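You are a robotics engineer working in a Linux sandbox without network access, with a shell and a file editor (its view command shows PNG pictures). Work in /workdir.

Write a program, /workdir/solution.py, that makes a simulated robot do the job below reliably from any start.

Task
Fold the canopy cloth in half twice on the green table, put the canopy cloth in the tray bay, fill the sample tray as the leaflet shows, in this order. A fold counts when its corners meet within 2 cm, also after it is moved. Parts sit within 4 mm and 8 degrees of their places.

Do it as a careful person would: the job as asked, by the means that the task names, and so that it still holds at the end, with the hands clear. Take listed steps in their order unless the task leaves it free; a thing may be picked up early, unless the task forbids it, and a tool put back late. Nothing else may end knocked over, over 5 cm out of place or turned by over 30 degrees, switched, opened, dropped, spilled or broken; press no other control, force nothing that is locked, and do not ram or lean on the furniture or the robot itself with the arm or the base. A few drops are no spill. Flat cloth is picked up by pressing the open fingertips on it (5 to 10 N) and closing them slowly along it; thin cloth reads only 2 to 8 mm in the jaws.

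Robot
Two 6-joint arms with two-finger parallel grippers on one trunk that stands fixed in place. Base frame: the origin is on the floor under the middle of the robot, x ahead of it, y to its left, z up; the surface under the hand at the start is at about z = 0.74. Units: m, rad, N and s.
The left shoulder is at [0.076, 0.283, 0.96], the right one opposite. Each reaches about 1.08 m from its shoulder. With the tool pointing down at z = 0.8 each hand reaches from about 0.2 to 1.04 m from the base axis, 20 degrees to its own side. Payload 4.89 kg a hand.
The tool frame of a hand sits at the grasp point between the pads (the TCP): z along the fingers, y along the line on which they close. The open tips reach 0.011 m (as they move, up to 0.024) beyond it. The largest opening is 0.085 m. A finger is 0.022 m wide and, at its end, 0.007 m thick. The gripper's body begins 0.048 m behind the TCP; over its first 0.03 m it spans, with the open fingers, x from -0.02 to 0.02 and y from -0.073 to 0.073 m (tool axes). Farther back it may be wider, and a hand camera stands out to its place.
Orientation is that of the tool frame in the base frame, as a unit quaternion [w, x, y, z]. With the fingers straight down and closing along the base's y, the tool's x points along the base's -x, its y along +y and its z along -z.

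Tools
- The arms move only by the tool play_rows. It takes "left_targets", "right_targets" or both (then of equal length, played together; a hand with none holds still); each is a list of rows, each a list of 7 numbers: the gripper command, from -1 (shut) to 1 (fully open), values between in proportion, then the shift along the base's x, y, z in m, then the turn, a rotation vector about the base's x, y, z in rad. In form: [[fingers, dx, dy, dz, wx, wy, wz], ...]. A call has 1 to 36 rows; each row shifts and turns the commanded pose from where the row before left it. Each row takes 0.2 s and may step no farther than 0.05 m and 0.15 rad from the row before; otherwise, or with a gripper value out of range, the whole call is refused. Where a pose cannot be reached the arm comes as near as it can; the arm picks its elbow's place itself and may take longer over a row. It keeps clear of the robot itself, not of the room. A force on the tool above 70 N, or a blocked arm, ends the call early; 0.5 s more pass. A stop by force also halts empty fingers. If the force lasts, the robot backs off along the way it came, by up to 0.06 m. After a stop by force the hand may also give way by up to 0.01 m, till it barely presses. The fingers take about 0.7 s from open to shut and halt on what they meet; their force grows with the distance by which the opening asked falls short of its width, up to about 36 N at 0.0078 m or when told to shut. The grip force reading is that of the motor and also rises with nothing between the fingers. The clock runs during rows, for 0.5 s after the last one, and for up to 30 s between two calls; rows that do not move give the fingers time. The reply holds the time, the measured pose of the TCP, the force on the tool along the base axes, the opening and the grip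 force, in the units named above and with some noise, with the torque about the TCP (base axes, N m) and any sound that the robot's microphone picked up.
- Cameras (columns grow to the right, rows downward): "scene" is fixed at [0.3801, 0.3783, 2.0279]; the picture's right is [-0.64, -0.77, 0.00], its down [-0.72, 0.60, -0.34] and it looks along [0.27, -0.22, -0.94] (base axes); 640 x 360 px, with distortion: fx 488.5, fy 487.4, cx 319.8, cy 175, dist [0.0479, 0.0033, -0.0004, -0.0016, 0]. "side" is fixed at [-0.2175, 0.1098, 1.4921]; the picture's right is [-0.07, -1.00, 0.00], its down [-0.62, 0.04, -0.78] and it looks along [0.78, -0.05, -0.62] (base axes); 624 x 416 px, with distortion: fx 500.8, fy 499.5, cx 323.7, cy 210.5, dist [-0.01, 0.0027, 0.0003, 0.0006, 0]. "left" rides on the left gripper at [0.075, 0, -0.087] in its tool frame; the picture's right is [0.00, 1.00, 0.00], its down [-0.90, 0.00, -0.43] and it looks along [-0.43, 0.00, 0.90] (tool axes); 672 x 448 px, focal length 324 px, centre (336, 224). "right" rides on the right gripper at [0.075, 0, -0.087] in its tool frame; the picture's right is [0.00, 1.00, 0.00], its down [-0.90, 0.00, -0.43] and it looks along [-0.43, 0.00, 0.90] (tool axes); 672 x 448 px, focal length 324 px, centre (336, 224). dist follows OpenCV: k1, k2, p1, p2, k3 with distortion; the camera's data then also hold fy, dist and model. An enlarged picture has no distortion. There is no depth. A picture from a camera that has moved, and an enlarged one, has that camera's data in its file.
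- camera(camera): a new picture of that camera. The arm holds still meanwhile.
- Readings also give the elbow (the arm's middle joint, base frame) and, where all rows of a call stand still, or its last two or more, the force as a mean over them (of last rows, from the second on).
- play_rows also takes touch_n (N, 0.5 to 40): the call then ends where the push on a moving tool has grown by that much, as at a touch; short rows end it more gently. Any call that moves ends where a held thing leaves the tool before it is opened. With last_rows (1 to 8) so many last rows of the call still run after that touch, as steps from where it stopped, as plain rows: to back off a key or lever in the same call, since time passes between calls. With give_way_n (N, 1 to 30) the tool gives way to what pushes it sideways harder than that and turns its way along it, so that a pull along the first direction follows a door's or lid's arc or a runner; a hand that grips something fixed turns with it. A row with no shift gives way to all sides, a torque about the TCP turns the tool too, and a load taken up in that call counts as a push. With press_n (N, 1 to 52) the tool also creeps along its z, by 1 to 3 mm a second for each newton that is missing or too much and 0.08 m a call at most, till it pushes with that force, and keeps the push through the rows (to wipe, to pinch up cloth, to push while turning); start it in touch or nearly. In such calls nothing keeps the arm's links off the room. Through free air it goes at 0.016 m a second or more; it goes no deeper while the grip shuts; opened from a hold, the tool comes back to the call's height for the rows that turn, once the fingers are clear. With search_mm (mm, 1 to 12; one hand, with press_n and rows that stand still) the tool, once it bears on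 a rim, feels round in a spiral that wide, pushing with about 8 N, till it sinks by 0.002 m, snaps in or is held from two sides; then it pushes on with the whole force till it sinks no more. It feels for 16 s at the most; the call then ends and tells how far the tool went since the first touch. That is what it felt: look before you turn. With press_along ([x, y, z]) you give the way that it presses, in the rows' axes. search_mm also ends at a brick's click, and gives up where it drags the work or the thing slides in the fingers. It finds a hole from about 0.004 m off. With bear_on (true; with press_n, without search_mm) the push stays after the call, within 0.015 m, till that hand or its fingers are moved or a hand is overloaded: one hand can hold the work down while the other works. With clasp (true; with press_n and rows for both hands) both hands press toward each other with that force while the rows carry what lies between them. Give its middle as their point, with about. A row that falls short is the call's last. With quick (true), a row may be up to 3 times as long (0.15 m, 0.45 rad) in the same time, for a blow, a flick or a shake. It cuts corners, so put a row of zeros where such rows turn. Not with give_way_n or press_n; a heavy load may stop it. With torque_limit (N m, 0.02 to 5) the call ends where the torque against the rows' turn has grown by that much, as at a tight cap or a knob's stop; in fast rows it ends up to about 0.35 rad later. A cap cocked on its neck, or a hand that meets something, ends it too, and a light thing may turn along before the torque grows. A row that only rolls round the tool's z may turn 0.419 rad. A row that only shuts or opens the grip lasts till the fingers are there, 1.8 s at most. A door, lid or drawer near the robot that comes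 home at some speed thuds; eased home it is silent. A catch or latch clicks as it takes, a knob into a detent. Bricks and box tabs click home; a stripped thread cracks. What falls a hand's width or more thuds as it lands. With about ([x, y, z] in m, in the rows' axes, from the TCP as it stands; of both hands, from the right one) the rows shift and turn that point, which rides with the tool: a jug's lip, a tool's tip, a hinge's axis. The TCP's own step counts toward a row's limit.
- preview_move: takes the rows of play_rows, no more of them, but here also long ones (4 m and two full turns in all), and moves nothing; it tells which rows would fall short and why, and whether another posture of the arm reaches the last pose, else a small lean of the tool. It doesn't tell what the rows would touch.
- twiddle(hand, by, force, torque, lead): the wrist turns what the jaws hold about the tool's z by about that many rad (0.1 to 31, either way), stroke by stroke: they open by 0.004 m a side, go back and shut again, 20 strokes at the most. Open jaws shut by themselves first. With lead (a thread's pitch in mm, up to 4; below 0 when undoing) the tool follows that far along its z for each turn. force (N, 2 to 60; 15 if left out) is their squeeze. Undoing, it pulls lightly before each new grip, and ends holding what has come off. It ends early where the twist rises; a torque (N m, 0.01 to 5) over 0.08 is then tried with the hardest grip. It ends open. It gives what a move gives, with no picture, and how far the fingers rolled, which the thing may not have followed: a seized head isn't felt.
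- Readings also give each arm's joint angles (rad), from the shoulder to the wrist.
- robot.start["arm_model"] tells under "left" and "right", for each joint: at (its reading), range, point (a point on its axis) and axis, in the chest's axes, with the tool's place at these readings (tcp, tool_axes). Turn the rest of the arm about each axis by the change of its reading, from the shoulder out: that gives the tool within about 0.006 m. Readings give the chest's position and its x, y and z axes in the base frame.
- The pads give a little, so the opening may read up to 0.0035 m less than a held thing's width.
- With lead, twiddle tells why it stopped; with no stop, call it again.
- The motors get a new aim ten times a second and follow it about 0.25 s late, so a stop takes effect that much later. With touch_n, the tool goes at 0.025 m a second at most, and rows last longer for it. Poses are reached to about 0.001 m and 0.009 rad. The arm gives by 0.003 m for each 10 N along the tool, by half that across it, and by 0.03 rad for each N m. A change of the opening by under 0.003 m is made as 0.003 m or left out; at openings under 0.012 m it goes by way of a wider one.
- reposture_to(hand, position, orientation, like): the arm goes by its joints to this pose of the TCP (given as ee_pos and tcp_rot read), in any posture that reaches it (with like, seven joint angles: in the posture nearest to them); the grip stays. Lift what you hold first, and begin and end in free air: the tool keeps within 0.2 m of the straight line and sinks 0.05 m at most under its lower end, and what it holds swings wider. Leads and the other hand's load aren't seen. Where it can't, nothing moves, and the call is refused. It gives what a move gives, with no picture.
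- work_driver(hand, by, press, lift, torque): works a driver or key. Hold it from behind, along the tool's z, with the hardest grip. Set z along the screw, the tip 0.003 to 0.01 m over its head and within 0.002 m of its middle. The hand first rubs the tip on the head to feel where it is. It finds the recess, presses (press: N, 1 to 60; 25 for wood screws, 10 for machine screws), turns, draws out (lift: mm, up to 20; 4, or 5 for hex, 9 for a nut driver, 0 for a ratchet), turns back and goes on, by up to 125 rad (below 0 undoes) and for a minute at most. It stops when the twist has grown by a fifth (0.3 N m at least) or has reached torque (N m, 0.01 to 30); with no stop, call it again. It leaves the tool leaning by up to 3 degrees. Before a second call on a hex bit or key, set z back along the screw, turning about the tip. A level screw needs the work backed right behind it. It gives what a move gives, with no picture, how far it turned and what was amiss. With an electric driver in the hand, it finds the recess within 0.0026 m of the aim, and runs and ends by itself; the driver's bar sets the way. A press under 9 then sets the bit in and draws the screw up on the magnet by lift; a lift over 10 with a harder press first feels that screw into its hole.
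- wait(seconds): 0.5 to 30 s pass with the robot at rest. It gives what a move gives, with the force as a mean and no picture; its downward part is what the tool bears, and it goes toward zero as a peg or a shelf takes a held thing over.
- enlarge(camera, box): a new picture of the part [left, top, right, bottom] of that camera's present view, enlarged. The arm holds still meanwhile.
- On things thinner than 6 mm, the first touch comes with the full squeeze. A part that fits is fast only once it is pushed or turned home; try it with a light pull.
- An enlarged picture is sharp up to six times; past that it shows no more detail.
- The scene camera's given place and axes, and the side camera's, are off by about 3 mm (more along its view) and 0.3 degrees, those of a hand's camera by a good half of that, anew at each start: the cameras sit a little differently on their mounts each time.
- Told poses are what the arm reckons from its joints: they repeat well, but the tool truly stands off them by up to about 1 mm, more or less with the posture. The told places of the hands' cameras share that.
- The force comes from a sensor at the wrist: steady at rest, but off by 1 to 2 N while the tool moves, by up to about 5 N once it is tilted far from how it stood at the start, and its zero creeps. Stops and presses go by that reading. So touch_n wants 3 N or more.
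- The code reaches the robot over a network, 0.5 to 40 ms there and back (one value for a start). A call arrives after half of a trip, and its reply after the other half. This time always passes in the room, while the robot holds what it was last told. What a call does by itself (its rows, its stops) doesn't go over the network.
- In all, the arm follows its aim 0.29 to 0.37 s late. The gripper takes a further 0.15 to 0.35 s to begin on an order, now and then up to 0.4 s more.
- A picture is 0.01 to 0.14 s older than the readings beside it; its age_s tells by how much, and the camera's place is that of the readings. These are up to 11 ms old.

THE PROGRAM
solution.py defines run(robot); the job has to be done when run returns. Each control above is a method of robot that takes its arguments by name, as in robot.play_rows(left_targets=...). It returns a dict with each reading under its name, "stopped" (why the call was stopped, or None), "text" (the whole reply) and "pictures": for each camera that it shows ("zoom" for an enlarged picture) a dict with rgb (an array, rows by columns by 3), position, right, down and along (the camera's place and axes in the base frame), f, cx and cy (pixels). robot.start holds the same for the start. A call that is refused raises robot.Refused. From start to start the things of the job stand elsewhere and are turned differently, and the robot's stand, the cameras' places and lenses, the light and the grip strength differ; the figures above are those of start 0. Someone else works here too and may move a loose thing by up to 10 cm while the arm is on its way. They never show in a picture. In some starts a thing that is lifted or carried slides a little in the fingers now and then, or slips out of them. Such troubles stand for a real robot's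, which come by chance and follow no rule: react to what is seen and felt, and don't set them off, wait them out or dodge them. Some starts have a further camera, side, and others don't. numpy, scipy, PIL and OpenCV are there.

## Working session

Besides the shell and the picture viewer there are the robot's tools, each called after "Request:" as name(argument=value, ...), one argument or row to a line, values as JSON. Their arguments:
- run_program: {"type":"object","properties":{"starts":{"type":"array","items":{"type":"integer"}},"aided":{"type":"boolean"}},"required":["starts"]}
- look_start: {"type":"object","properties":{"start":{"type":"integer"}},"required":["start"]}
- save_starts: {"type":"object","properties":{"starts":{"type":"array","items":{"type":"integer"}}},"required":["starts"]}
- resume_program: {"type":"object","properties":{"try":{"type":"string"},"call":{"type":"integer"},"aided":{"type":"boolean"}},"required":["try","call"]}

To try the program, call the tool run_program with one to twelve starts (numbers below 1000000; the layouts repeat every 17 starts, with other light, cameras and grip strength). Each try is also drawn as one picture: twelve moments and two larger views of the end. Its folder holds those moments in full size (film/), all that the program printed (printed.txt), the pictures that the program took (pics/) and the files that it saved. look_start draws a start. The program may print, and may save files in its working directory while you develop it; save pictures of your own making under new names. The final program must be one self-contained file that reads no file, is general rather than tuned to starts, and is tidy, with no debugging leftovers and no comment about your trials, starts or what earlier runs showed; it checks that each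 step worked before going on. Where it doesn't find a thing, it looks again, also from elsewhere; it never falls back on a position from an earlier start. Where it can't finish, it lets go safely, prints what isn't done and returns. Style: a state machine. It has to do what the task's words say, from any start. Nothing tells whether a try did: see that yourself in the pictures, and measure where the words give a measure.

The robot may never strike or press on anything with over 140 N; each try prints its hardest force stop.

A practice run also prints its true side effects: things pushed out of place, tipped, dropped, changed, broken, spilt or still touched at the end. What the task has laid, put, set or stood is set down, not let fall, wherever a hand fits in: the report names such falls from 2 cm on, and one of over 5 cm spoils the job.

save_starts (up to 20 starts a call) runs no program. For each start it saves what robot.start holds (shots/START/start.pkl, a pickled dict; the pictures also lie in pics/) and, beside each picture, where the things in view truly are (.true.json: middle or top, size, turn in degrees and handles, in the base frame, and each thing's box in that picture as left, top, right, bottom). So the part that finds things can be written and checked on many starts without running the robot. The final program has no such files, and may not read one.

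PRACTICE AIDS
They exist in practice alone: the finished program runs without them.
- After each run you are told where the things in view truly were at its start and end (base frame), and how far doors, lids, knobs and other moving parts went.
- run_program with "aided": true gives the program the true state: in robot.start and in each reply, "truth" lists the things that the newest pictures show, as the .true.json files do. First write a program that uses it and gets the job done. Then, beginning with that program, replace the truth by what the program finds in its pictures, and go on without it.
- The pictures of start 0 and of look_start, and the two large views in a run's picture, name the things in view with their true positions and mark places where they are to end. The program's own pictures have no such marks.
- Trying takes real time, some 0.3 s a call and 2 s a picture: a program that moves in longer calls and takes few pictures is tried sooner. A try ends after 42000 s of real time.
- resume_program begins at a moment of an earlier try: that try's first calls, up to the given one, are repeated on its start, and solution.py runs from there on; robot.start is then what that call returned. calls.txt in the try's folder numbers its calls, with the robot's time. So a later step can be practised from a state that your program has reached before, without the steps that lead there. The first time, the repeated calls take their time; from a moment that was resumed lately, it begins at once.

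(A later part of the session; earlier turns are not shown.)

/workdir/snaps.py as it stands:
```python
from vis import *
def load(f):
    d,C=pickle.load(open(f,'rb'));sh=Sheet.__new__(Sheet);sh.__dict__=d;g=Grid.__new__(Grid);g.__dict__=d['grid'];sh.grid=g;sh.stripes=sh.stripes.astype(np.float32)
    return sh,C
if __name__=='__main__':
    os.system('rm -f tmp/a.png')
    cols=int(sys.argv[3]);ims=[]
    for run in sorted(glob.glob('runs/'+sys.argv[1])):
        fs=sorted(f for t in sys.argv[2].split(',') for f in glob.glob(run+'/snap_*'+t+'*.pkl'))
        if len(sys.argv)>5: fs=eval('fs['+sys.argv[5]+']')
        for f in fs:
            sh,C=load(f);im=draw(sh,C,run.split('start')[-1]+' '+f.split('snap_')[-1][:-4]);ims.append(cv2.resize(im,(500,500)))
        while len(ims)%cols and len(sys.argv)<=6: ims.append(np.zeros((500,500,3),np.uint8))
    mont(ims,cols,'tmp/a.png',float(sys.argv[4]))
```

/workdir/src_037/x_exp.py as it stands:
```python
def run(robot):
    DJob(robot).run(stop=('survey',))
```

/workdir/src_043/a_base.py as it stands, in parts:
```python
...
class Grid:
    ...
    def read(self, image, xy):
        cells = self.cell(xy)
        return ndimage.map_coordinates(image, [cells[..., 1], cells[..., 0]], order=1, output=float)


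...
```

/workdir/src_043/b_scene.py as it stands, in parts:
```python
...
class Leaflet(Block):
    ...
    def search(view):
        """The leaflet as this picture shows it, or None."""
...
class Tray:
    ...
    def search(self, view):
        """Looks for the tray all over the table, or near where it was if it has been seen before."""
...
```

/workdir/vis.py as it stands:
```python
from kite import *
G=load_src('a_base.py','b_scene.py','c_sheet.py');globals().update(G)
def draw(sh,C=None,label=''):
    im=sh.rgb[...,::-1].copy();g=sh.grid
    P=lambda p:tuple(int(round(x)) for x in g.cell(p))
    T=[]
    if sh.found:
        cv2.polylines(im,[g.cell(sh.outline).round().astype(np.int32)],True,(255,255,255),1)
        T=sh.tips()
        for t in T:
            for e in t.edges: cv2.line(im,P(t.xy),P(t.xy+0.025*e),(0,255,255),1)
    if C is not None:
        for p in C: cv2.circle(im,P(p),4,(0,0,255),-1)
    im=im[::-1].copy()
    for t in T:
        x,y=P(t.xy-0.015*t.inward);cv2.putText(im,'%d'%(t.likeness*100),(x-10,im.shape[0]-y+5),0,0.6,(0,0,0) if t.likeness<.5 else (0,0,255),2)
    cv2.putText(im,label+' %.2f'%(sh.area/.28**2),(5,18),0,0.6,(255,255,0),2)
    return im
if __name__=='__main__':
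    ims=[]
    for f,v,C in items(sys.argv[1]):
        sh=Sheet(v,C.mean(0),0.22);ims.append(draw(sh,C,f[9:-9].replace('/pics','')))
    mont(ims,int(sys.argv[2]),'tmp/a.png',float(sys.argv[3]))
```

```bash
cd /workdir && cat pk.py && python pk.py '043*' && python pk.py '042*' && python f1.py '043*'
```

```text
import sys,re,ast,glob,numpy as np
# packet corners (S2, M1, M2 relative to the bottom corner S1, axes as after fold 2) at each later look
A={}
for f in sorted(glob.glob('runs/%s/notes.txt'%sys.argv[1])):
    T=open(f).read()
    if 'STATE fold_again' not in T or len(sys.argv)>2 and f.split('start')[1][:3] not in sys.argv[2]: continue
    g=lambda l:np.array(ast.literal_eval(l[l.index('[['):l.index(']]')+2]))
    pre=[l for l in T.rsplit('STATE fold_once',1)[0].split('\n') if 'SNAP' in l][-1];top=set(np.argsort(g(pre)[:,1])[:2])
    a,b=T.rsplit('STATE fold_again',1);C=g([l for l in a.split('\n') if 'SNAP' in l][-1]);o=np.argsort(C[:,1])
    S=sorted(o[2:],key=lambda k:k in top);M=sorted(o[:2],key=lambda k:k not in top);print(f[5:17]);sg=1
    for l in b.split('\n'):
        if 'SNAP' in l:
            tag=l.split()[3];C=g(l)[S+M].astype(float)
            if 'edge' in tag: sg=-1
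            D=(C-C[0])*[sg,sg,1];A.setdefault(tag,[]).append(D)
            print('  ',tag[:22].ljust(22),*['%3d,%3d,%3d  '%tuple(d) for d in D[1:]],'max %d xy %d'%(np.linalg.norm(C[:,None]-C,axis=-1).max(),np.linalg.norm((C[:,None]-C)[...,:2],axis=-1).max()),l[l.index('sides'):l.index('flaws')])
for t,v in A.items(): print(t[:22].ljust(25),*['%5.1f,%5.1f,%5.1f '%tuple(d) for d in np.mean(v,0)[1:]],len(v))
043_start612
   fold_again-inspect_pac  -3,  2,  0    -7, 12,  5   -18, 10, 14   max 24 xy 20 sides [143. 136. 141. 143.] 
   bring_to_edge-inspect_  -3,  2, -1    -7, 12,  3   -17, 12, 16   max 26 xy 20 sides [143. 144. 143. 140.] 
   stow-inspect_bay        -2,  4,  0    -5,  9,  6   -15,  4, 16   max 22 xy 15 sides [145. 143. 146. 145.] 
   stow-inspect_bay        -2,  5,  0    -7, 10,  6   -19, 10, 10   max 23 xy 21 sides [147. 143. 145. 146.] 
043_start613
   fold_again-inspect_pac -12,  9,  0    -6,  0,  8    -7,  7,  9   max 15 xy 15 sides [144. 141. 140. 140.] 
   bring_to_edge-inspect_ -12,  8, -3    -6,  2,  9    -6,  9,  8   max 14 xy 14 sides [144. 140. 141. 142.] 
   stow-inspect_bay       -11, 12,  0    -3,  0,  7    -4,  5,  8   max 16 xy 16 sides [144. 143. 144. 147.] 
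   stow-inspect_bay       -12, 12,  0    -4,  2,  5    -5,  7,  6   max 16 xy 16 sides [145. 141. 145. 148.] 
043_start614
   fold_again-inspect_pac   0,  3,  0    -2, 10,  2    -1,  5,  6   max 10 xy 10 sides [142. 145. 142. 144.] 
   bring_to_edge-inspect_   0,  4,  1    -2, 11,  2    -1,  6,  6   max 11 xy 11 sides [139. 145. 144. 150.] 
   stow-inspect_bay         0,  1,  0     0,  2,  3     2, -5,  7   max 9 xy 7 sides [144. 144. 145. 144.] 
   stow-inspect_bay         0,  1,  0    -1,  2,  3     1, -5,  6   max 8 xy 7 sides [144. 144. 145. 146.] 
043_start616
   fold_again-inspect_pac  -1,  3,  2    -1,  8,  3    -4,  5,  7   max 9 xy 8 sides [144. 139. 140. 144.] 
   bring_to_edge-inspect_  -1,  4,  4    -1,  9,  3    -5,  6,  9   max 11 xy 9 sides [142. 144. 142. 143.] 
   stow-inspect_bay         0,  5,  4     1,  6,  5    -2, -1,  8   max 8 xy 7 sides [141. 136. 143. 146.] 
   stow-inspect_bay         0,  5,  3     0,  7,  4    -2,  1,  7   max 8 xy 7 sides [143. 139. 143. 146.] 
043_start617
   fold_again-inspect_pac   4, -6, -1    -9,  4, 10    -4, -9, 23   max 25 xy 16 sides [143. 145. 142. 145.] 
   bring_to_edge-inspect_   3, -7,  1   -11,  5, 11    -4, -5, 20   max 21 xy 18 sides [144. 143. 142. 147.] 
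   stow-inspect_bay         4, -7, -1    -6,  3, 12    -3, -7, 17   max 19 xy 14 sides [143. 143. 146. 147.] 
   stow-inspect_bay         2, -7,  0    -7,  5,  6    -5, -5, 15   max 16 xy 15 sides [145. 142. 146. 149.] 
043_start619
   fold_again-inspect_pac   1, -2,  0    -1,  3,  4    -1,  1, 10   max 10 xy 5 sides [143. 139. 141. 147.] 
   bring_to_edge-inspect_   1, -2,  2    -2,  4,  4    -2,  1, 10   max 10 xy 6 sides [143. 146. 143. 139.] 
   stow-inspect_bay         1,  1,  1     0,  0,  5     1, -4,  9   max 9 xy 5 sides [143. 149. 145. 144.] 
   stow-inspect_bay         0, -1,  1    -1, -1,  3    -3,  2,  4   max 5 xy 4 sides [144. 147. 146. 145.] 
043_start621
   fold_again-inspect_pac  13,-14,  0     0,  3,  2    10, -9, 13   max 21 xy 21 sides [142. 143. 139. 141.] 
   bring_to_edge-inspect_  12,-13,  5     1,  4,  6    11, -7, 18   max 22 xy 20 sides [140. 143. 142. 144.] 
   stow-inspect_bay        14,-15,  0     6, -2,  1    14,-13, 12   max 22 xy 20 sides [143. 144. 143. 145.] 
   stow-inspect_bay        13,-14,  0     6, -2,  0    11, -7,  8   max 19 xy 19 sides [144. 143. 143. 144.] 
043_start622
   fold_again-inspect_pac  -1,  3,  0   -11, 17, 12   -11,  3, 25   max 27 xy 20 sides [140. 145. 144. 144.] 
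   bring_to_edge-inspect_  -1,  3, -1   -11, 19, 10   -11,  6, 24   max 27 xy 21 sides [142. 146. 142. 147.] 
   stow-inspect_bay        -1,  4,  0   -11, 15, 15    -8, -1, 21   max 23 xy 18 sides [149. 145. 143. 150.] 
   stow-inspect_bay         0,  2,  0    -8, 16,  8    -9,  8, 13   max 19 xy 17 sides [148. 146. 144. 150.] 
043_start624
   fold_again-inspect_pac  -1,  4,  0    -9,  9,  0   -15, 17, 19   max 29 xy 22 sides [142. 139. 146. 145.] 
   bring_to_edge-inspect_  -2,  5,  2   -10, 11,  1   -16, 18, 18   max 30 xy 24 sides [145. 148. 142. 141.] 
   stow-inspect_bay         0,  4,  0    -8,  8,  2   -16,  9, 23   max 29 xy 18 sides [147. 146. 146. 145.] 
   stow-inspect_bay        -2,  5,  0    -9,  9,  2   -17, 13, 14   max 25 xy 21 sides [149. 146. 145. 147.] 
043_start626
   fold_again-inspect_pac   1,-11,  0     0,  1,  0     0, -7,  5   max 12 xy 12 sides [143. 136. 142. 144.] 
   bring_to_edge-inspect_   1, -9,  6    -1, -1,  1    -1, -4, 11   max 11 xy 9 sides [144. 143. 141. 140.] 
   stow-inspect_bay         1, -7,  0     1, -1,  0     1,-11,  5   max 12 xy 11 sides [146. 146. 146. 143.] 
   stow-inspect_bay         1, -6,  0     0,  0,  1     1,-10,  5   max 11 xy 10 sides [146. 145. 146. 144.] 
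043_start627
   fold_again-inspect_pac   2, 11,  3     5, 11,  7     6, 15,  8   max 18 xy 16 sides [144. 145. 141. 141.] 
   bring_to_edge-inspect_   2, 12,  1     4, 11,  6     6, 15,  7   max 17 xy 16 sides [141. 143. 145. 144.] 
   stow-inspect_bay         3,  8,  5     5,  7, 11     7, 10, 13   max 17 xy 12 sides [142. 145. 148. 146.] 
   stow-inspect_bay         3, 12,  1     7, 12,  7     8, 14,  8   max 18 xy 16 sides [144. 144. 148. 148.] 
fold_again-inspect_pac      0.3,  0.2,  0.4   -3.7,  7.1,  4.8   -4.1,  3.5, 12.6  11
bring_to_edge-inspect_      0.0,  0.6,  1.5   -4.2,  7.9,  5.1   -4.2,  5.2, 13.4  11
stow-inspect_bay            0.5,  1.1,  0.6   -2.0,  4.9,  5.1   -2.8,  0.6, 10.7  22
042_start510
   fold_again-inspect_pac   0, -3, -6   -14,-14, 25    -1,  6,  4   max 35 xy 23 sides [143. 142. 139. 143.] 
   bring_to_edge-inspect_   0, -5, -6   -14, -6, 25    -1,  6,  4   max 34 xy 17 sides [140. 147. 144. 143.] 
   bring_to_edge-inspect_   0, -7, -6   -12, -4, 31     0,  7,  3   max 39 xy 16 sides [139. 144. 144. 143.] 
   stow-inspect_bay         2, -4, -2    -8, -9, 24     2,  4,  5   max 28 xy 16 sides [143. 148. 146. 144.] 
   stow-inspect_bay         2, -5,  0    -5,-13, 19     0,  4,  3   max 23 xy 17 sides [143. 148. 146. 143.] 
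042_start511
   fold_again-inspect_pac  -1,  1,  0   -10,  9, 14    -2,  5,  6   max 19 xy 13 sides [143. 145. 140. 143.] 
   bring_to_edge-inspect_   0,  0, -1    -9,  9, 13     0,  5,  5   max 18 xy 12 sides [140. 147. 144. 143.] 
   stow-inspect_bay        -2,  2,  0    -9,  4, 14     0,  2,  6   max 17 xy 9 sides [144. 145. 145. 142.] 
   stow-inspect_bay        -2,  2,  0    -9,  5, 13     1,  1,  4   max 16 xy 10 sides [145. 146. 145. 143.] 
042_start512
   fold_again-inspect_pac   2,  2, -2    -2,  6,  1    -3, 10, -2   max 10 xy 10 sides [141. 141. 141. 143.] 
   bring_to_edge-inspect_   2,  2, -4    -3,  7,  1    -3, 10, -4   max 11 xy 10 sides [140. 145. 142. 146.] 
   stow-inspect_bay         0,  6, -1    -3,  3,  2    -4,  9, -1   max 9 xy 9 sides [143. 144. 143. 149.] 
   stow-inspect_bay         1,  5, -1    -3,  3,  1    -4,  9, -1   max 9 xy 9 sides [142. 142. 144. 151.] 
042_start513
   fold_again-inspect_pac  -1,  5,  0   -11,  7,  8   -12, 12,  4   max 17 xy 16 sides [146. 145. 146. 141.] 
   bring_to_edge-inspect_   1,  5, -1   -11,  8,  7   -11, 13,  1   max 17 xy 17 sides [148. 138. 144. 147.] 
   stow-inspect_bay         0,  3, -3   -10,  2,  8   -11,  9,  4   max 14 xy 14 sides [150. 141. 148. 150.] 
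   stow-inspect_bay         0,  2, -3    -8,  3,  4   -10,  9,  3   max 13 xy 13 sides [151. 141. 147. 150.] 
042_start514
   fold_again-inspect_pac   0, -5, -1   -10,  6, 15    -4, -2,  1   max 21 xy 14 sides [144. 141. 143. 141.] 
   bring_to_edge-inspect_   1, -5,  1    -9,  9, 13    -3, -1,  1   max 20 xy 17 sides [142. 140. 144. 142.] 
   stow-inspect_bay         1, -5,  0    -5,  2, 10    -1, -6,  1   max 13 xy 9 sides [145. 152. 148. 144.] 
   stow-inspect_bay         1, -6,  0    -6,  3,  9    -2, -4,  1   max 14 xy 11 sides [146. 150. 147. 148.] 
042_start515
   fold_again-inspect_pac  -9, 12,-12   -21, -5, 18   -17, 17,  6   max 36 xy 24 sides [145. 149. 137. 139.] 
   bring_to_edge-inspect_  -7,  8,-14   -23, -4, 19   -17, 17,  4   max 38 xy 24 sides [138. 139. 146. 147.] 
   stow-inspect_bay       -13, 12,-13   -24,-10, 16   -17, 15,  4   max 38 xy 26 sides [140. 148. 149. 145.] 
   stow-inspect_bay        -3,  5, -6   -15, -2, 16   -17, 13,  4   max 26 xy 21 sides [140. 141. 151. 146.] 
042_start516
   fold_again-inspect_pac  -1,  3, -1    -5,-10, 18    -5,  4,  4   max 23 xy 14 sides [142. 136. 142. 143.] 
   bring_to_edge-inspect_  -1,  1, -3    -6, -3, 22    -5,  5,  0   max 25 xy 8 sides [140. 138. 143. 136.] 
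   stow-inspect_bay         0, -5, -1    -2,-11, 10    -4,  4,  2   max 17 xy 15 sides [143. 139. 143. 144.] 
   stow-inspect_bay         2, -7,  0    -1,-10,  8    -4,  4,  2   max 15 xy 14 sides [145. 139. 142. 145.] 
042_start517
   fold_again-inspect_pac   0, -5, -2   -16,-24, 21     6,-11,  9   max 35 xy 28 sides [139. 138. 146. 143.] 
   bring_to_edge-inspect_   2, -4,  1   -16,-17, 31     7, -5, 17   max 38 xy 25 sides [144. 140. 141. 136.] 
   stow-inspect_bay         2, -7, -1   -14,-24, 21     7,-12,  8   max 34 xy 27 sides [130. 145. 147. 144.] 
   stow-inspect_bay         2, -7,  0   -14,-19, 12     8,-10,  4   max 26 xy 23 sides [133. 143. 143. 144.] 
042_start518
   fold_again-inspect_pac   3, -7, -5   -11, -1,  7     2, -1,  0   max 19 xy 15 sides [145. 142. 140. 145.] 
   bring_to_edge-inspect_   2, -9, -5   -10,  0,  8     2, -1,  0   max 19 xy 15 sides [141. 146. 144. 140.] 
   stow-inspect_bay         4, -9, -5    -8, -7,  6     4, -6, -1   max 16 xy 12 sides [141. 144. 142. 148.] 
   stow-inspect_bay         4, -9, -4    -6, -6,  2     5, -7, -1   max 12 xy 11 sides [142. 144. 143. 148.] 
042_start521
   fold_again-inspect_pac   3, -1,  0    -4,  3, 10    -3,  6,  9   max 12 xy 9 sides [141. 142. 144. 146.] 
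   bring_to_edge-inspect_   2,  0, -1    -3,  3,  6    -2,  6,  3   max 9 xy 7 sides [143. 145. 142. 142.] 
   stow-inspect_bay         2, -1, -1    -3, -2, 10    -4,  5,  8   max 12 xy 8 sides [147. 144. 144. 141.] 
   stow-inspect_bay         3, -4,  0    -3,  0,  7    -4,  5,  5   max 12 xy 11 sides [147. 144. 145. 143.] 
042_start523
   fold_again-inspect_pac  -6,-10, -6    -5, -3, 25    -4, -6, 23   max 31 xy 11 sides [142. 143. 142. 145.] 
   bring_to_edge-inspect_  -5,-12, -8    -7, -1, 25    -6, -3, 23   max 34 xy 13 sides [141. 145. 141. 145.] 
   stow-inspect_bay        -7, -7, -8    -7, -7, 24    -6, -9, 21   max 32 xy 10 sides [141. 147. 146. 139.] 
   stow-inspect_bay       -15,  2, -8    10, -7,  6   -11,  2, 13   max 30 xy 26 sides [159. 145. 146. 152.] 
042_start526
   fold_again-inspect_pac  -1,  6,-10   -14, -2,  7   -16,  6,  5   max 22 xy 17 sides [145. 137. 143. 147.] 
   bring_to_edge-inspect_   0,  3, -9   -14, -1,  9   -17,  6,  8   max 24 xy 18 sides [144. 142. 144. 137.] 
   stow-inspect_bay        -2,  2,-12   -13, -7,  3   -15,  0,  1   max 20 xy 15 sides [151. 152. 145. 137.] 
   stow-inspect_bay         2, -4, -5   -13, -6,  5   -15,  0,  4   max 19 xy 17 sides [150. 152. 146. 138.] 
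fold_again-inspect_pac     -0.9, -0.2, -3.8  -10.2, -2.3, 14.1   -4.9,  3.8,  5.8  12
bring_to_edge-inspect_     -0.2, -1.8, -4.3  -10.5,  0.0, 16.2   -4.3,  5.0,  5.0  13
stow-inspect_bay           -0.7, -1.6, -3.1   -7.5, -4.8, 10.4   -4.2,  1.7,  4.1  24
043_start612 slant 0.09 lean 0.0 0.3 w 1.9 4.3 err   4  -1 | draw L  16  12 R  13  14 | shear   1  -3 >   3  -1 | strip L  -3,  4 R  -3, -4
043_start613 slant 0.02 lean 0.0 0.2 w 1.6 2.0 err   1  -1 | draw L  13  15 R  21  15 | shear -10  -4 >  -7  -7 | strip L -13,  0 R  -8,-13
043_start614 slant 0.03 lean 0.0 0.0 w 2.0 1.6 err   2   1 | draw L  13  12 R  13  14 | shear  -1  -4 >  -1  -7 | strip L  -3, -1 R  -8, -2
043_start616 slant 0.02 lean 0.0 0.0 w 1.5 1.5 err   2   2 | draw L  15  11 R  10   7 | shear   3  -2 >   3  -1 | strip L   3,  1 R  -2, -2
043_start617 slant 0.04 lean 0.0 0.4 w 1.6 1.6 err   1   4 | draw L  13  13 R  14  11 | shear   4   0 >   0   2 | strip L  -4, -1 R   8, -3
043_start617 slant 0.05 lean 0.0 0.4 w 1.6 1.6 err   1   5 | draw L  13  11 R  14  14 | shear  -7   0 >  -7   0 | strip L  -5, -2 R   9,  3
043_start619 slant-0.04 lean 0.0 0.4 w 1.5 1.5 err   0   1 | draw L  15  13 R  17  16 | shear   0   2 >   0   4 | strip L   0, -1 R   5,  2
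043_start621 slant 0.07 lean 0.0 0.2 w 1.5 1.9 err  -2   0 | draw L  13  14 R  15  27 | shear   1   4 >   3   8 | strip L   5, -6 R  14, 14
043_start622 slant-0.00 lean 0.0 0.0 w 2.0 2.0 err   2   0 | draw L  13  14 R  15  14 | shear   4   0 >   3  -1 | strip L  -5,  4 R  -4, -1
043_start624 slant-0.03 lean 0.0 0.0 w 1.6 1.6 err   1   2 | draw L  13  14 R  15  11 | shear  -3  -4 >  -6  -8 | strip L -13,  5 R  -5,  0
043_start626 slant 0.04 lean 0.0 0.2 w 2.0 1.7 err   1   1 | draw L  14  14 R  13  15 | shear   5   6 >   5   9 | strip L   4, -2 R  13,  0
043_start627 slant 0.10 lean 0.0 0.2 w 1.9 1.9 err   1   4 | draw L  13  13 R  24  18 | shear  -4  -9 >  -7 -15 | strip L  -5, -2 R  -8,  1
```

```bash
cd /workdir && ls runs/043_start612 | tr '\n' ' ' | cut -c1-3000; echo; cat vw.py; cat flat2.py; nproc; free -g | head -2; df -h /workdir | tail -1
```

```text
calls.txt end.txt film film.png notes.txt pics printed.txt snap_024_calibrate-inspect_flat.pkl snap_043_spread-inspect_flat.pkl snap_049_spread-inspect_flat.pkl snap_055_spread-inspect_flat.pkl snap_068_spread-inspect_flat.pkl snap_074_spread-inspect_flat.pkl snap_080_spread-inspect_flat.pkl snap_099_spread-inspect_flat.pkl snap_105_spread-inspect_flat.pkl snap_126_spread-inspect_flat.pkl snap_132_spread-inspect_flat.pkl snap_153_spread-inspect_flat.pkl snap_160_smooth-inspect_flat.pkl snap_166_smooth-inspect_flat.pkl snap_172_smooth-inspect_flat.pkl snap_179_smooth-inspect_flat.pkl snap_185_centre-inspect_flat.pkl snap_195_smooth-inspect_flat.pkl snap_201_centre-inspect_flat.pkl snap_208_smooth-inspect_flat.pkl snap_225_inspect_flat-turn_over.pkl snap_246_spread-inspect_flat.pkl snap_252_smooth-inspect_flat.pkl snap_254_smooth-inspect_flat.pkl snap_256_smooth-inspect_flat.pkl snap_263_smooth-inspect_flat.pkl snap_273_square_up-inspect_flat.pkl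 snap_290_fold_once-inspect_strip.pkl snap_298_bring_to_edge-inspect_edge.pkl snap_320_fold_again-inspect_packet.pkl snap_328_bring_to_edge-inspect_edge.pkl snap_347_stow-inspect_bay.pkl snap_358_stow-inspect_bay.pkl solution.py view_003_left.pkl view_004_left.pkl view_006_left.pkl view_008_left.pkl view_010_left.pkl view_012_left.pkl view_015_right.pkl view_017_right.pkl view_019_right.pkl view_021_right.pkl view_024_left.pkl view_043_left.pkl view_049_left.pkl view_055_left.pkl view_068_left.pkl view_074_left.pkl view_080_left.pkl view_099_left.pkl view_105_left.pkl view_126_left.pkl view_132_left.pkl view_153_left.pkl view_160_left.pkl view_166_left.pkl view_172_left.pkl view_179_left.pkl view_185_left.pkl view_195_left.pkl view_201_left.pkl view_208_left.pkl view_210_left.pkl view_211_right.pkl view_217_left.pkl view_218_right.pkl view_225_left.pkl view_246_left.pkl view_252_left.pkl view_254_left.pkl view_256_left.pkl view_263_left.pkl view_273_left.pkl view_275_left.pkl view_276_right.pkl view_282_left.pkl view_283_right.pkl view_290_left.pkl view_292_left.pkl view_298_left.pkl view_300_left.pkl view_305_left.pkl view_307_left.pkl view_309_left.pkl view_310_left.pkl view_312_left.pkl view_314_left.pkl view_316_left.pkl view_318_left.pkl view_320_left.pkl view_322_left.pkl view_328_left.pkl view_330_left.pkl view_332_left.pkl view_337_left.pkl view_339_left.pkl view_341_left.pkl view_343_left.pkl view_345_left.pkl view_347_left.pkl view_358_left.pkl 

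# vw.py cols scale file... : crops of saved views around the cloth, truth corners numbered
from vis import *
def loadv(f):
    d,T,yaw,P=pickle.load(open(f,'rb'));v=View.__new__(View);v.__dict__=d;v.rgb=cv2.imdecode(d['rgb'],1);v.free=cv2.imdecode(d['free'],0);return v,T,P
if __name__=='__main__':
    ims=[]
    for f in sys.argv[3:]:
        v,T,P=loadv(f);im=v.rgb[...,::-1].copy()
        if 'canopy cloth' in T and 'own_corners' in T['canopy cloth']:
            for k,p in enumerate(v.pixel(T['canopy cloth']['own_corners'])):
                p=tuple(int(x) for x in p);cv2.circle(im,p,3,(0,0,255),1);cv2.putText(im,str(k),(p[0]+5,p[1]),0,0.5,(0,255,255),1)
        cv2.putText(im,f.split('runs/')[-1][:-4],(5,18),0,0.55,(255,255,0),1);ims.append(im)
    mont(ims,int(sys.argv[1]),'tmp/a.png',float(sys.argv[2]))
# flat.py RUNGLOB : last flat snap, strip, packet, bay per run
from snaps import *
ims=[]
for run in sorted(glob.glob('runs/'+sys.argv[1])):
    fs=sorted(glob.glob(run+'/snap_*.pkl'))
    k=[i for i,f in enumerate(fs) if 'fold_once-' in f]
    if not k or len(sys.argv)>3 and run.split('start')[-1] not in sys.argv[3].split(','): continue
    for f in fs[k[0]-1:k[0]+3]+[f for f in fs if 'stow-' in f][-1:]:
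        sh,C=load(f);im=sh.rgb[...,::-1].copy()
        im=np.clip(im*1.5,0,255).astype(np.uint8)
        for p in C: cv2.circle(im,tuple(int(round(x)) for x in sh.grid.cell(p)),2,(0,0,255),-1)
        c=sh.grid.cell(sh.middle).astype(int);r=170 if sh.area>.03 else 100
        im=cv2.resize(im[max(c[1]-r,0):c[1]+r,max(c[0]-r,0):c[0]+r][::-1],(340,340),interpolation=cv2.INTER_CUBIC)
        cv2.putText(im,run.split('start')[-1],(5,18),0,0.6,(255,255,0),2);ims.append(im)
mont(ims,5,'tmp/a.png',float(sys.argv[2]))
2
               total        used        free      shared  buff/cache   available
Mem:               3           0           3           0           0           3
/dev/vda        252G   11G   71G  13% /
```

```bash
cd /workdir && cat > tr2.py <<'E'
import sys,re,ast,glob,numpy as np
# moving corners (inner M1, top M2) relative to the hand's tip through fold 2; still corners relative to the final tip
g=lambda l:np.array(ast.literal_eval(l[l.index('[['):l.index(']]')+2]))
for f in sorted(glob.glob('runs/%s/notes.txt'%sys.argv[1])):
    T=open(f).read()
    if 'STATE fold_again' not in T: continue
    pre=[l for l in T.rsplit('STATE fold_once',1)[0].split('\n') if 'SNAP' in l][-1];top=set(np.argsort(g(pre)[:,1])[:2])
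    a,b=T.rsplit('STATE fold_again',1);C=g([l for l in a.split('\n') if 'SNAP' in l][-1]);o=np.argsort(C[:,1])
    S=sorted(o[2:],key=lambda k:k in top);M=sorted(o[:2],key=lambda k:k not in top)
    b=b.split('STATE')[0];rows=[]
    for l in b.split('\n'):
        m=re.search(r' l \[([^\]]*)\] F.*w([\d.]+)',l)
        if m: tip=np.array([float(x) for x in m.group(1).split()]);w=m.group(2)
        if '[[' in l: rows.append((tip,g(l),w))
    print(f[14:17],'flaws',pre[pre.index('flaws')+6:],'z',g(pre)[M+S,2],'w',rows[0][2],'S',(rows[-1][1][S]-rows[-2][0]).astype(int).tolist())
    for k in (0,1): print('    M%d'%(k+1),*['%3d,%3d,%3d |'%tuple(c[M[k]]-t) for t,c,w in rows[:-1]],'%3d,%3d,%3d'%tuple(rows[-1][1][M[k]]-rows[-3][0]))
E
python tr2.py '043*'
```

```text
612 flaws [1. 3. 4. 6.] z [1 4 1 1] w 2.4 S [[73, 13, -15], [70, 15, -15]]
    M1  63,-16, -9 |  58,-25,-12 |  62,-21, 12 |  66,  4, 12 |  63, 19,  1 |  64, 24, -6 |  65, 20, -4
    M2  50,-17,-18 |  46,-28,-10 |  47,-26, 16 |  48,-20, 21 |  53, 11, 17 |  55, 20,  5 |  54, 18,  5
613 flaws [3. 3. 4. 4.] z [2 1 1 1] w 2.0 S [[75, 17, -16], [63, 26, -16]]
    M1  68, -9,  2 |  65,-16, -8 |  66,-10,  8 |  67, -5,  9 |  68,  9,  4 |  68, 16, -5 |  68, 12, -3
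    M2  65,-21, -3 |  62,-26, -4 |  63,-15, 20 |  66, -4, 22 |  66, 17, 13 |  68, 24, -2 |  67, 19, -2
614 flaws [2. 1. 1. 2.] z [1 6 9 1] w 2.0 S [[71, 14, -15], [71, 17, -15]]
    M1  67,-14, -6 |  56,-26,-15 |  65,-14, 13 |  68,  8, 12 |  66, 18,  4 |  67, 23, -2 |  69, 19, -9
    M2  62,-13,-12 |  54,-24,-18 |  62,-18,  9 |  66, -4, 12 |  66, 10, 11 |  67, 17,  1 |  70, 14, -5
616 flaws [1. 3. 4. 3.] z [1 1 3 4] w 2.0 S [[71, 18, -15], [70, 21, -13]]
    M1  67,-18, -5 |  57,-26,-14 |  63,-17, 14 |  67,  2, 16 |  68, 19,  6 |  68, 26, -3 |  70, 20, -7
    M2  65,-15, -7 |  54,-24,-18 |  54,-30, 14 |  65,  0, 14 |  65, 14,  8 |  66, 21,  0 |  67, 17, -3
617 flaws [5. 8. 4. 3.] z [1 8 7 1] w 2.0 S [[68, 17, -15], [72, 11, -16]]
    M1  60,-13, -9 |  55,-18,-11 |  54, 23,  7 |  46, 25,-14 |  59, 16,  7 |  59, 21, -5 |  59, 16,  1
    M2  58, -8,-19 |  55,-18,-21 |  61,-16,  2 |  64, -7,  4 |  64,  1, 17 |  64,  7, 10 |  64,  3, 14
619 flaws [8. 2. 5. 5.] z [4 1 1 1] w 1.9 S [[70, 21, -16], [71, 19, -16]]
    M1  67,-16, 10 |  67,-16,  5 |  67,  2, 15 |  65, 13,  9 |  66, 20,  0 |  66, 25, -6 |  69, 19, -6
    M2  62, -8,-22 |  50,-30,-23 |  51,-35,  8 |  53,-32, 18 |  57,  1, 31 |  65, 14, 17 |  69, 17,  0
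621 flaws [7. 3. 2. 4.] z [9 1 3 1] w 1.9 S [[63, 28, -16], [76, 14, -16]]
    M1  66,-22, 11 |  65,-19, 11 |  65,  7, 20 |  65, 16, 12 |  62, 27, -5 |  61, 31,-13 |  64, 26, -9
    M2  70,-18,  0 |  69,-20, -3 |  71, -6, 13 |  69,  5, 11 |  69, 17,  2 |  71, 20, -5 |  74, 14,  2
622 flaws [2. 1. 3. 2.] z [ 1 10  1  4] w 2.0 S [[74, 16, -15], [73, 19, -15]]
    M1  63,-18, -5 |  58,-24,-10 |  65,  8, 15 |  65,  6, 13 |  61, 25,  7 |  62, 31,  3 |  63, 27,  1
    M2  57, -3,-20 |  50,-19,-24 |  60,-20,  0 |  62,-16,  4 |  62, -5, 17 |  64,  6, 12 |  63, 13, 14
624 flaws [3. 4. 4. 5.] z [ 5 13  4  1] w 2.0 S [[72, 11, -16], [71, 15, -16]]
    M1  61,-15,  3 |  61,-15,  4 |  56, 20,  9 |  58, 16,  2 |  59, 18, -3 |  60, 23, -8 |  63, 14,-10
    M2  53,-18,-20 |  53,-26, -2 |  56,-13, 20 |  56, -8, 23 |  54, 12, 25 |  57, 18, 16 |  57, 22,  9
626 flaws [1. 3. 6. 4.] z [7 1 1 1] w 2.0 S [[69, 28, -16], [70, 17, -16]]
    M1  68,-17,  3 |  64,-22, -5 |  65,-17, 14 |  66, 18,  8 |  64, 25, -5 |  64, 30, -9 |  69, 24,-11
    M2  66,-13, -6 |  54,-20,-23 |  51,-35,  9 |  68,  5, 13 |  67, 16,  3 |  67, 21, -6 |  69, 16, -6
627 flaws [4. 7. 9. 2.] z [1 1 1 5] w 1.9 S [[61, 9, -11], [63, 20, -8]]
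    M1  63,-16, -6 |  57,-21,-11 |  55,-23, 12 |  63,  0, 14 |  64, 15,  7 |  63, 20,  1 |  67, 15,  1
    M2  65,-21, -9 |  59,-27,-13 |  58,-28, 17 |  65,  3, 20 |  65, 19,  9 |  65, 25,  3 |  68, 19,  2
```

```bash
cd /workdir && python tr2.py '042*' | cut -c1-150; python tr2.py '039*' | grep flaws; python pk.py '039*' | grep -A1 ^039 | grep -v '^--' | paste - - | cut -c1-120
```

```text
510 flaws [5. 8. 2. 5.] z [ 8  3  1 13] w 2.4 S [[70, 22, -9], [70, 19, -15]]
    M1  59, -5,-21 |  42,-18,-26 |  50,-28, -3 |  53,-25,  4 |  55,-18, 18 |  60, -4, 13 |  56,  1, 20
    M2  66,-18, -6 |  58,-26,-11 |  66,  2, 18 |  65, 12, 13 |  64, 20,  9 |  66, 27,  2 |  69, 21, -1
511 flaws [1. 4. 2. 4.] z [9 2 1 1] w 2.2 S [[70, 15, -16], [69, 16, -16]]
    M1  60,-19, -7 |  52,-28,-14 |  60, -4, 19 |  60, 11, 13 |  59, 20,  7 |  59, 25, -1 |  60, 19,  3
    M2  68,-14, -2 |  61,-21,-14 |  43, 46,  0 |  51, 30,-18 |  67, 16, -6 |  66, 21,-11 |  68, 15, -5
512 flaws [2. 1. 4. 1.] z [1 2 6 7] w 2.0 S [[70, 16, -12], [72, 18, -14]]
    M1  63,-15, -4 |  55,-27,-16 |  57,-25, 14 |  64, -2, 14 |  61, 15,  8 |  65, 22, -2 |  67, 16, -7
    M2  63,-17, -2 |  55,-28,-12 |  58,-21, 13 |  64,  1, 13 |  62, 21, -1 |  63, 27, -6 |  66, 20,-10
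513 flaws [4. 3. 4. 2.] z [4 1 2 3] w 2.1 S [[74, 16, -13], [73, 21, -13]]
    M1  62,-12, -9 |  57,-23,-11 |  60,-19, 11 |  62, -4, 16 |  62, 14, 10 |  62, 20,  1 |  63, 18,  0
    M2  60,-19, -2 |  56,-22,  1 |  58,  9, 18 |  60, 13, 12 |  60, 20,  6 |  60, 25,  0 |  62, 23, -4
514 flaws [1. 3. 3. 2.] z [4 6 3 1] w 3.3 S [[72, 19, -12], [72, 14, -13]]
    M1  55,-21,-11 |  52,-28,  1 |  55,-13, 19 |  56, -7, 21 |  56,  3, 24 |  61, 20, 11 |  62, 20,  8
    M2  67,-10,  8 |  66,-10,  4 |  67,  7,  7 |  67,  9,  2 |  65, 14, -4 |  65, 19,-11 |  68, 12, -6
515 flaws [10.  8.  4.  6.] z [12  1  1 12] w 2.0 S [[71, 7, -4], [62, 19, -16]]
    M1  64, -1, -4 |  35, -4,-33 |  31,-29,-14 |  52,-19,  4 |  46, -4, 21 |  51,  2, 15 |  49, -4, 20
    M2  55,-13,  1 |  49,-19, -4 |  52,-10, 13 |  54,  0, 14 |  52, 17, 11 |  54, 23,  5 |  53, 18,  8
516 flaws [6. 3. 3. 4.] z [5 1 1 5] w 1.9 S [[74, 15, -14], [73, 18, -15]]
    M1  67, -1, -2 |  59,-15,-25 |  65,-14, -4 |  67,-10, -3 |  64, -2, 15 |  68,  4,  7 |  68, -1,  9
    M2  67, -8, -4 |  62,-19,-13 |  66, -6,  5 |  67,  5,  2 |  65, 15,  4 |  67, 21, -2 |  68, 13, -5
517 flaws [6. 2. 4. 4.] z [ 1  1  1 10] w 2.6 S [[60, 25, -13], [60, 20, -15]]
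    M1  47, -1, -9 |  36, -7,-19 |  39,-15,  0 |  42,-15,  2 |  42, -7, 15 |  43, -4, 11 |  43, -4, 13
    M2  63,-13,  0 |  57,-18,-11 |  63, -1, 11 |  62,  9,  2 |  64, 10,  5 |  65, 14,  1 |  65,  9,  1
518 flaws [3. 7. 3. 2.] z [ 2  5 14  6] w 2.1 S [[67, 22, -10], [70, 15, -15]]
    M1  52,-18,  4 |  52,-17,  6 |  52,  4, 15 |  52, 11, 11 |  53, 16,  7 |  53, 20,  2 |  56, 16,  3
    M2  67,-11, 14 |  68, -8,  6 |  66, 12,  8 |  64, 17, -2 |  67, 15,  0 |  67, 20, -7 |  69, 16, -4
521 flaws [6. 2. 2. 5.] z [ 1  1  1 10] w 2.4 S [[71, 17, -15], [74, 16, -15]]
    M1  63,-15, -3 |  45,-19,-30 |  38,-40, -4 |  53,-27, 15 |  54,  7, 25 |  62, 17, 13 |  67, 14,  0
    M2  66,-14, -3 |  56,-22,-13 |  63,-13, 11 |  63, -5, 14 |  65, 15, 11 |  66, 20,  7 |  68, 17, -1
523 flaws [ 9.  1.  3. 10.] z [ 9  1  2 15] w 1.9 S [[63, 16, -10], [57, 6, -16]]
    M1  61,-12,-14 |  55,-20,-21 |  59,-25,  1 |  59,-20,  7 |  52,-13, 28 |  58,  4, 21 |  58,  7, 20
    M2  65, -5, -8 |  56,-16,-20 |  63,-16,  0 |  64, -9,  4 |  61,  1, 17 |  64,  4, 12 |  59,  4, 18
526 flaws [8. 3. 4. 5.] z [ 2  1  1 11] w 1.9 S [[69, 13, -6], [68, 19, -16]]
    M1  49,-11, -4 |  45,-13,-13 |  47,-14,  9 |  51, -5, 12 |  50,  6, 10 |  55, 11,  2 |  54,  5,  7
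    M2  46,-16, -4 |  43,-17, -4 |  46,-11, 13 |  49, -2, 14 |  49, 12, 11 |  51, 18,  3 |  52, 13,  5
408 flaws [2. 7. 3. 3.] z [5 6 3 1] w 2.0 S [[60, 27, -15], [60, 22, -16]]
409 flaws [1. 3. 4. 1.] z [1 1 8 1] w 1.9 S [[62, 21, -12], [57, 30, -16]]
410 flaws [3. 1. 5. 5.] z [1 1 1 4] w 2.0 S [[59, 23, -14], [58, 27, -15]]
412 flaws [2. 3. 0. 3.] z [1 6 3 1] w 1.9 S [[62, 27, -15], [61, 18, -15]]
413 flaws [2. 9. 5. 3.] z [1 4 2 1] w 1.9 S [[57, 29, -15], [60, 20, -15]]
414 flaws [2. 3. 4. 6.] z [ 1  1 11  1] w 1.9 S [[53, 27, -3], [58, 23, -11]]
417 flaws [3. 5. 5. 8.] z [5 1 1 6] w 1.9 S [[61, 19, -15], [59, 24, -16]]
422 flaws [2. 4. 4. 4.] z [1 3 2 8] w 2.0 S [[58, 30, -14], [59, 30, -16]]
423 flaws [2. 4. 8. 4.] z [1 4 1 1] w 2.4 S [[63, 21, -15], [62, 31, -15]]
424 flaws [10.  2.  4.  2.] z [5 2 1 1] w 2.3 S [[56, 27, -13], [49, 30, -10]]
039_start408	   fold_again-inspect_pac   0, -5, -1     3, -1, 15     3, -8,  0   max 16 xy 8 sides [142. 139. 147. 146.]
039_start409	   fold_again-inspect_pac  -5,  9, -4    10,-13,  4     0,  7,  3   max 27 xy 26 sides [144. 146. 148. 142.
039_start410	   fold_again-inspect_pac  -1,  4, -1    10, -1,  4     7, -3,  3   max 13 xy 12 sides [141. 141. 151. 142.
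039_start412	   fold_again-inspect_pac  -1, -9,  0     7, -2,  3     6, -7,  0   max 11 xy 10 sides [144. 141. 146. 145.
039_start413	   fold_again-inspect_pac   3, -9,  0     7,-14,  0     9,-17, -1   max 19 xy 19 sides [145. 144. 148. 145.
039_start414	   fold_again-inspect_pac   5, -4, -8    14, -9,  2    17,-13,  0   max 21 xy 21 sides [143. 142. 151. 143.
039_start417	   fold_again-inspect_pac  -2,  5, -1     5,-13, 13     6, -5,  0   max 23 xy 19 sides [142. 140. 148. 143.
039_start422	   fold_again-inspect_pac   1,  0, -2     8,-11,  0    13, -8, -2   max 15 xy 15 sides [142. 141. 151. 142.
039_start423	   fold_again-inspect_pac  -1, 10,  0    -3,  1,  5     5,  5, -1   max 10 xy 10 sides [141. 140. 146. 144.
039_start424	   fold_again-inspect_pac  -7,  3,  3    12,-12,  6    12, -6, -2   max 24 xy 24 sides [142. 140. 151. 144.
```

```bash
cd /workdir && cat vis.py snaps.py | head -60; grep -n "HALVING\|LAY =\|def _lay_poses" -A4 src_042/d_cloth.py | head -40
```

```text
from kite import *
G=load_src('a_base.py','b_scene.py','c_sheet.py');globals().update(G)
def draw(sh,C=None,label=''):
    im=sh.rgb[...,::-1].copy();g=sh.grid
    P=lambda p:tuple(int(round(x)) for x in g.cell(p))
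    T=[]
    if sh.found:
        cv2.polylines(im,[g.cell(sh.outline).round().astype(np.int32)],True,(255,255,255),1)
        T=sh.tips()
        for t in T:
            for e in t.edges: cv2.line(im,P(t.xy),P(t.xy+0.025*e),(0,255,255),1)
    if C is not None:
        for p in C: cv2.circle(im,P(p),4,(0,0,255),-1)
    im=im[::-1].copy()
    for t in T:
        x,y=P(t.xy-0.015*t.inward);cv2.putText(im,'%d'%(t.likeness*100),(x-10,im.shape[0]-y+5),0,0.6,(0,0,0) if t.likeness<.5 else (0,0,255),2)
    cv2.putText(im,label+' %.2f'%(sh.area/.28**2),(5,18),0,0.6,(255,255,0),2)
    return im
if __name__=='__main__':
    ims=[]
    for f,v,C in items(sys.argv[1]):
        sh=Sheet(v,C.mean(0),0.22);ims.append(draw(sh,C,f[9:-9].replace('/pics','')))
    mont(ims,int(sys.argv[2]),'tmp/a.png',float(sys.argv[3]))
from vis import *
def load(f):
    d,C=pickle.load(open(f,'rb'));sh=Sheet.__new__(Sheet);sh.__dict__=d;g=Grid.__new__(Grid);g.__dict__=d['grid'];sh.grid=g;sh.stripes=sh.stripes.astype(np.float32)
    return sh,C
if __name__=='__main__':
    os.system('rm -f tmp/a.png')
    cols=int(sys.argv[3]);ims=[]
    for run in sorted(glob.glob('runs/'+sys.argv[1])):
        fs=sorted(f for t in sys.argv[2].split(',') for f in glob.glob(run+'/snap_*'+t+'*.pkl'))
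        if len(sys.argv)>5: fs=eval('fs['+sys.argv[5]+']')
        for f in fs:
            sh,C=load(f);im=draw(sh,C,run.split('start')[-1]+' '+f.split('snap_')[-1][:-4]);ims.append(cv2.resize(im,(500,500)))
        while len(ims)%cols and len(sys.argv)<=6: ims.append(np.zeros((500,500,3),np.uint8))
    mont(ims,cols,'tmp/a.png',float(sys.argv[4]))
516:    def _lay_poses(self, hand, x, scale):
517-        """The hand's way along -y, tipping the ridge over as far as reach and room allow, or None."""
518-        rig, yaw = self.rig, self.YAWS[hand]
519-        way = [(-0.02, 0.15, 0.2), (-0.03, 0.137, 0.2), (-0.13, 0.117, 0.4), (-0.18, 0.092, 0.55), (-0.225, 0.05, 0.7),
520-               (-0.27, 0.008, 0.8), (-0.305, 0.04, 0.8)]
--
668:    def _lay_poses(self, hand, x, near, length):
669-        """The way on which the hanging packet is laid with its held end at near, as flat as there is room for."""
670-        rig, turn = self.rig, self.tray.frame.yaw
671-        for last in np.arange(0.9, 0.45, -0.05):
672-            way = [(0.115, length + 0.07, 0.5), (0.11, length + 0.005, 0.5), (0.04, 0.055, (0.5 + last) / 2), (0.0, 0.018, last)]
```

```bash
cd /workdir && for s in 612 617 621 622 624 627 613; do echo $s $(grep -E "STATE (fold_once|fold_again|inspect_packet|stow)" runs/043_start$s/notes.txt | cut -d' ' -f1,2,4 | tr '\n' ';'); done; for s in 510 511 514 515 516 517 523; do echo $s $(grep -E "STATE (fold_once|fold_again|inspect_packet|stow)" runs/042_start$s/notes.txt | cut -d' ' -f1,2,4 | tr '\n' ';'); done; cat src/x_exp.py; sed -n 1,5p runs/043_start622/calls.txt | cut -c1-200
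```

```text
612 273 608 fold_once;298 665 fold_again;318 694 inspect_packet;328 718 stow;
617 132 284 fold_once;157 338 fold_again;177 366 inspect_packet;415 888 fold_once;444 947 fold_again;464 977 inspect_packet;474 1001 stow;
621 173 351 fold_once;198 409 fold_again;218 438 inspect_packet;228 462 stow;
622 238 517 fold_once;263 570 fold_again;283 600 inspect_packet;294 626 stow;
624 142 307 fold_once;167 360 fold_again;187 387 inspect_packet;198 413 stow;
627 152 310 fold_once;177 361 fold_again;197 388 inspect_packet;207 412 stow;
613 207 460 fold_once;232 514 fold_again;252 543 inspect_packet;262 567 stow;
510 244 529 fold_once;269 580 fold_again;289 608 inspect_packet;305 641 stow;
511 166 340 fold_once;191 390 fold_again;211 418 inspect_packet;221 442 stow;
514 111 244 fold_once;136 296 fold_again;156 324 inspect_packet;166 347 stow;
515 331 706 fold_once;362 768 fold_again;382 797 inspect_packet;392 821 stow;
516 192 406 fold_once;217 459 fold_again;237 487 inspect_packet;248 513 stow;
517 159 330 fold_once;184 381 fold_again;204 409 inspect_packet;214 433 stow;
523 396 843 fold_once;421 900 fold_again;441 929 inspect_packet;452 954 stow;
def closeup(J, k):
    rig = J.rig; xy = J.sheet.lacks(k)[0][0]
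    p = at(xy + 0.02 * unit(J.sheet.middle - xy), 0)
    rig.go('left', rig.facing('left', p, 0.2, 0.0 if k in (0, 3) else np.pi / 2, pitch=0.5), jaws=JAW_MAX)
    v = PlainRig.view(rig, 'left'); rig.view('left', v.box(p + 0.04 * np.array([[1, 1, 0], [-1, -1, 0], [1, -1, 0], [-1, 1, 0]])))
def report(J, tag):
    J.before, J.now = 'smooth', 'inspect_flat'; J.see_cloth(); sh = J.sheet; C = J.rig.corners(); out = []
    for k in range(4):
        p, w = sh.lacks(k)[0]; c = C[np.linalg.norm(C[:, :2] - p - w, axis=1).argmin()]; out.append('%d/%d z%d' % (norm(w) * 1000, norm(c[:2] - p - w) * 1000, c[2] * 1000))
    print(J.rig.n, tag, out, (sh.middle * 1000).round(), '%.2f' % (sh.area / SIDE ** 2))
def stretch(J, k, opening=0.036, more=0.02, lean=0.0, inset=0.011, force=8):
    s, rig, hand = J.smoother, J.rig, 'left'
    xy, way, lack = s._corner(J.sheet, k); yaw = s._across(hand, xy, way); steady = -np.sign(way @ left_of(toward(yaw)))
    pose = s.level(hand, xy - (inset + opening / 2) * way, yaw, opening); pose = Pose(pose.p, yaw, pose.lean + lean * way)
    rig.go(hand, s.hover(hand, pose, 0.06), pose.moved(0.02 * UP), jaws=opening)
    s.touch_down({hand: pose}); s.work_jaws({hand: Pinch(pose, steady)}, opening, opening + more, force); s.rise([hand], 0.05)
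def run(robot):
    J = resumed(robot); J.hist = []; rig = J.rig
    report(J, 'start'); print(rig.cloth())
    for pull in (0.01, 0.012):
        f = J.folder; c = J.sheet.corners(); way = unit(c[3] - c[1])
        poses = {}
        for hand, xy in (('left', c[3] - 0.06 * way), ('right', c[1] + 0.06 * way)):
            poses[hand] = f.level(hand, xy, rig.bearing(hand, at(xy, 0)), PINCH)
        f.approach({h: Pinch(p) for h, p in poses.items()}); f.come_down(poses); f.hold_down('right')
        rig.go('left', rig.pose('left').moved(at(pull * way, 0)), speed=0.01, press_n=5, press_along=DOWN); print(rig.force('left').round(1), rig.force('right').round(1))
        f.leave(HANDS); report(J, 'pulled'); print(rig.cloth())
        c = J.sheet.corners()
        if norm(c[0] - c[2]) - norm(c[1] - c[3]) < 0.004: break
    f = J.folder; sheet = J.sheet; grips = f.grips(sheet); f.approach(grips)
    for hand, grip in grips.items(): grip.pose = f._centred(grip.pose, sheet, rig.view(hand))
    print('flat', rig.cloth())
    f.come_down({h: g.pose for h, g in grips.items()})
    ops = [PINCH, *np.linspace(PINCH, 0, 7), 0, 0]
    try:
        rig.play({h: [rig.row(h, jaws=o) for o in ops] for h in HANDS}, press_n=7, press_along=DOWN); rig.jaws = {h: 0.0 for h in HANDS}
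    except robot.Refused as e:
        print('refused', e); return
    print([(rig.force(h).round(), rig.width(h)) for h in HANDS])
    rig.move({h: [rig.pose(h).moved(0.02 * UP)] for h in HANDS}, speed=0.1)
    for h in HANDS: rig.view(h)
    print('pinched', rig.cloth())
    width = sheet.sides()[[0, 2]].mean(); right = f.right_edge() - f.INSET
    paths = {h: f._lay_poses(h, x, 1) for h, x in {"left": right - width + 2 * f.INSET + 0.003, "right": right}.items()}
    def look(tag): rig.view('left'); print(tag, rig.cloth())
    rig.move({h: [f.hover(h, rig.pose(h), 0.155), p[0]] for h, p in paths.items()}, speed=0.12); look('up')
    rig.move({h: p[1:-1] for h, p in paths.items()}, speed=0.09); look('laid')
1 1.5 s play_rows
2 4.0 s play_rows
3 4.1 s camera
4 4.2 s camera
5 9.0 s play_rows
```

```bash
cd /workdir && fs=""; for s in 612 617 622 624; do n=$(grep -E "STATE inspect_packet" runs/043_start$s/notes.txt | tail -1 | cut -d' ' -f1); for d in -2 0; do fs="$fs $(printf 'runs/043_start%s/view_%03d_left.pkl' $s $((n+d)))"; done; m=$(grep -E "STATE stow" runs/043_start$s/notes.txt | tail -1| cut -d' ' -f1); fs="$fs $(ls runs/043_start$s/view_*.pkl | awk -F_ -v m=$m '$3+0>m+2' | head -1)"; done; echo $fs; python vw.py 3 0.8 $fs
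```

```text
runs/043_start612/view_316_left.pkl runs/043_start612/view_318_left.pkl runs/043_start612/view_332_left.pkl runs/043_start617/view_462_left.pkl runs/043_start617/view_464_left.pkl runs/043_start617/view_478_left.pkl runs/043_start622/view_281_left.pkl runs/043_start622/view_283_left.pkl runs/043_start622/view_297_right.pkl runs/043_start624/view_185_left.pkl runs/043_start624/view_187_left.pkl runs/043_start624/view_202_right.pkl
```

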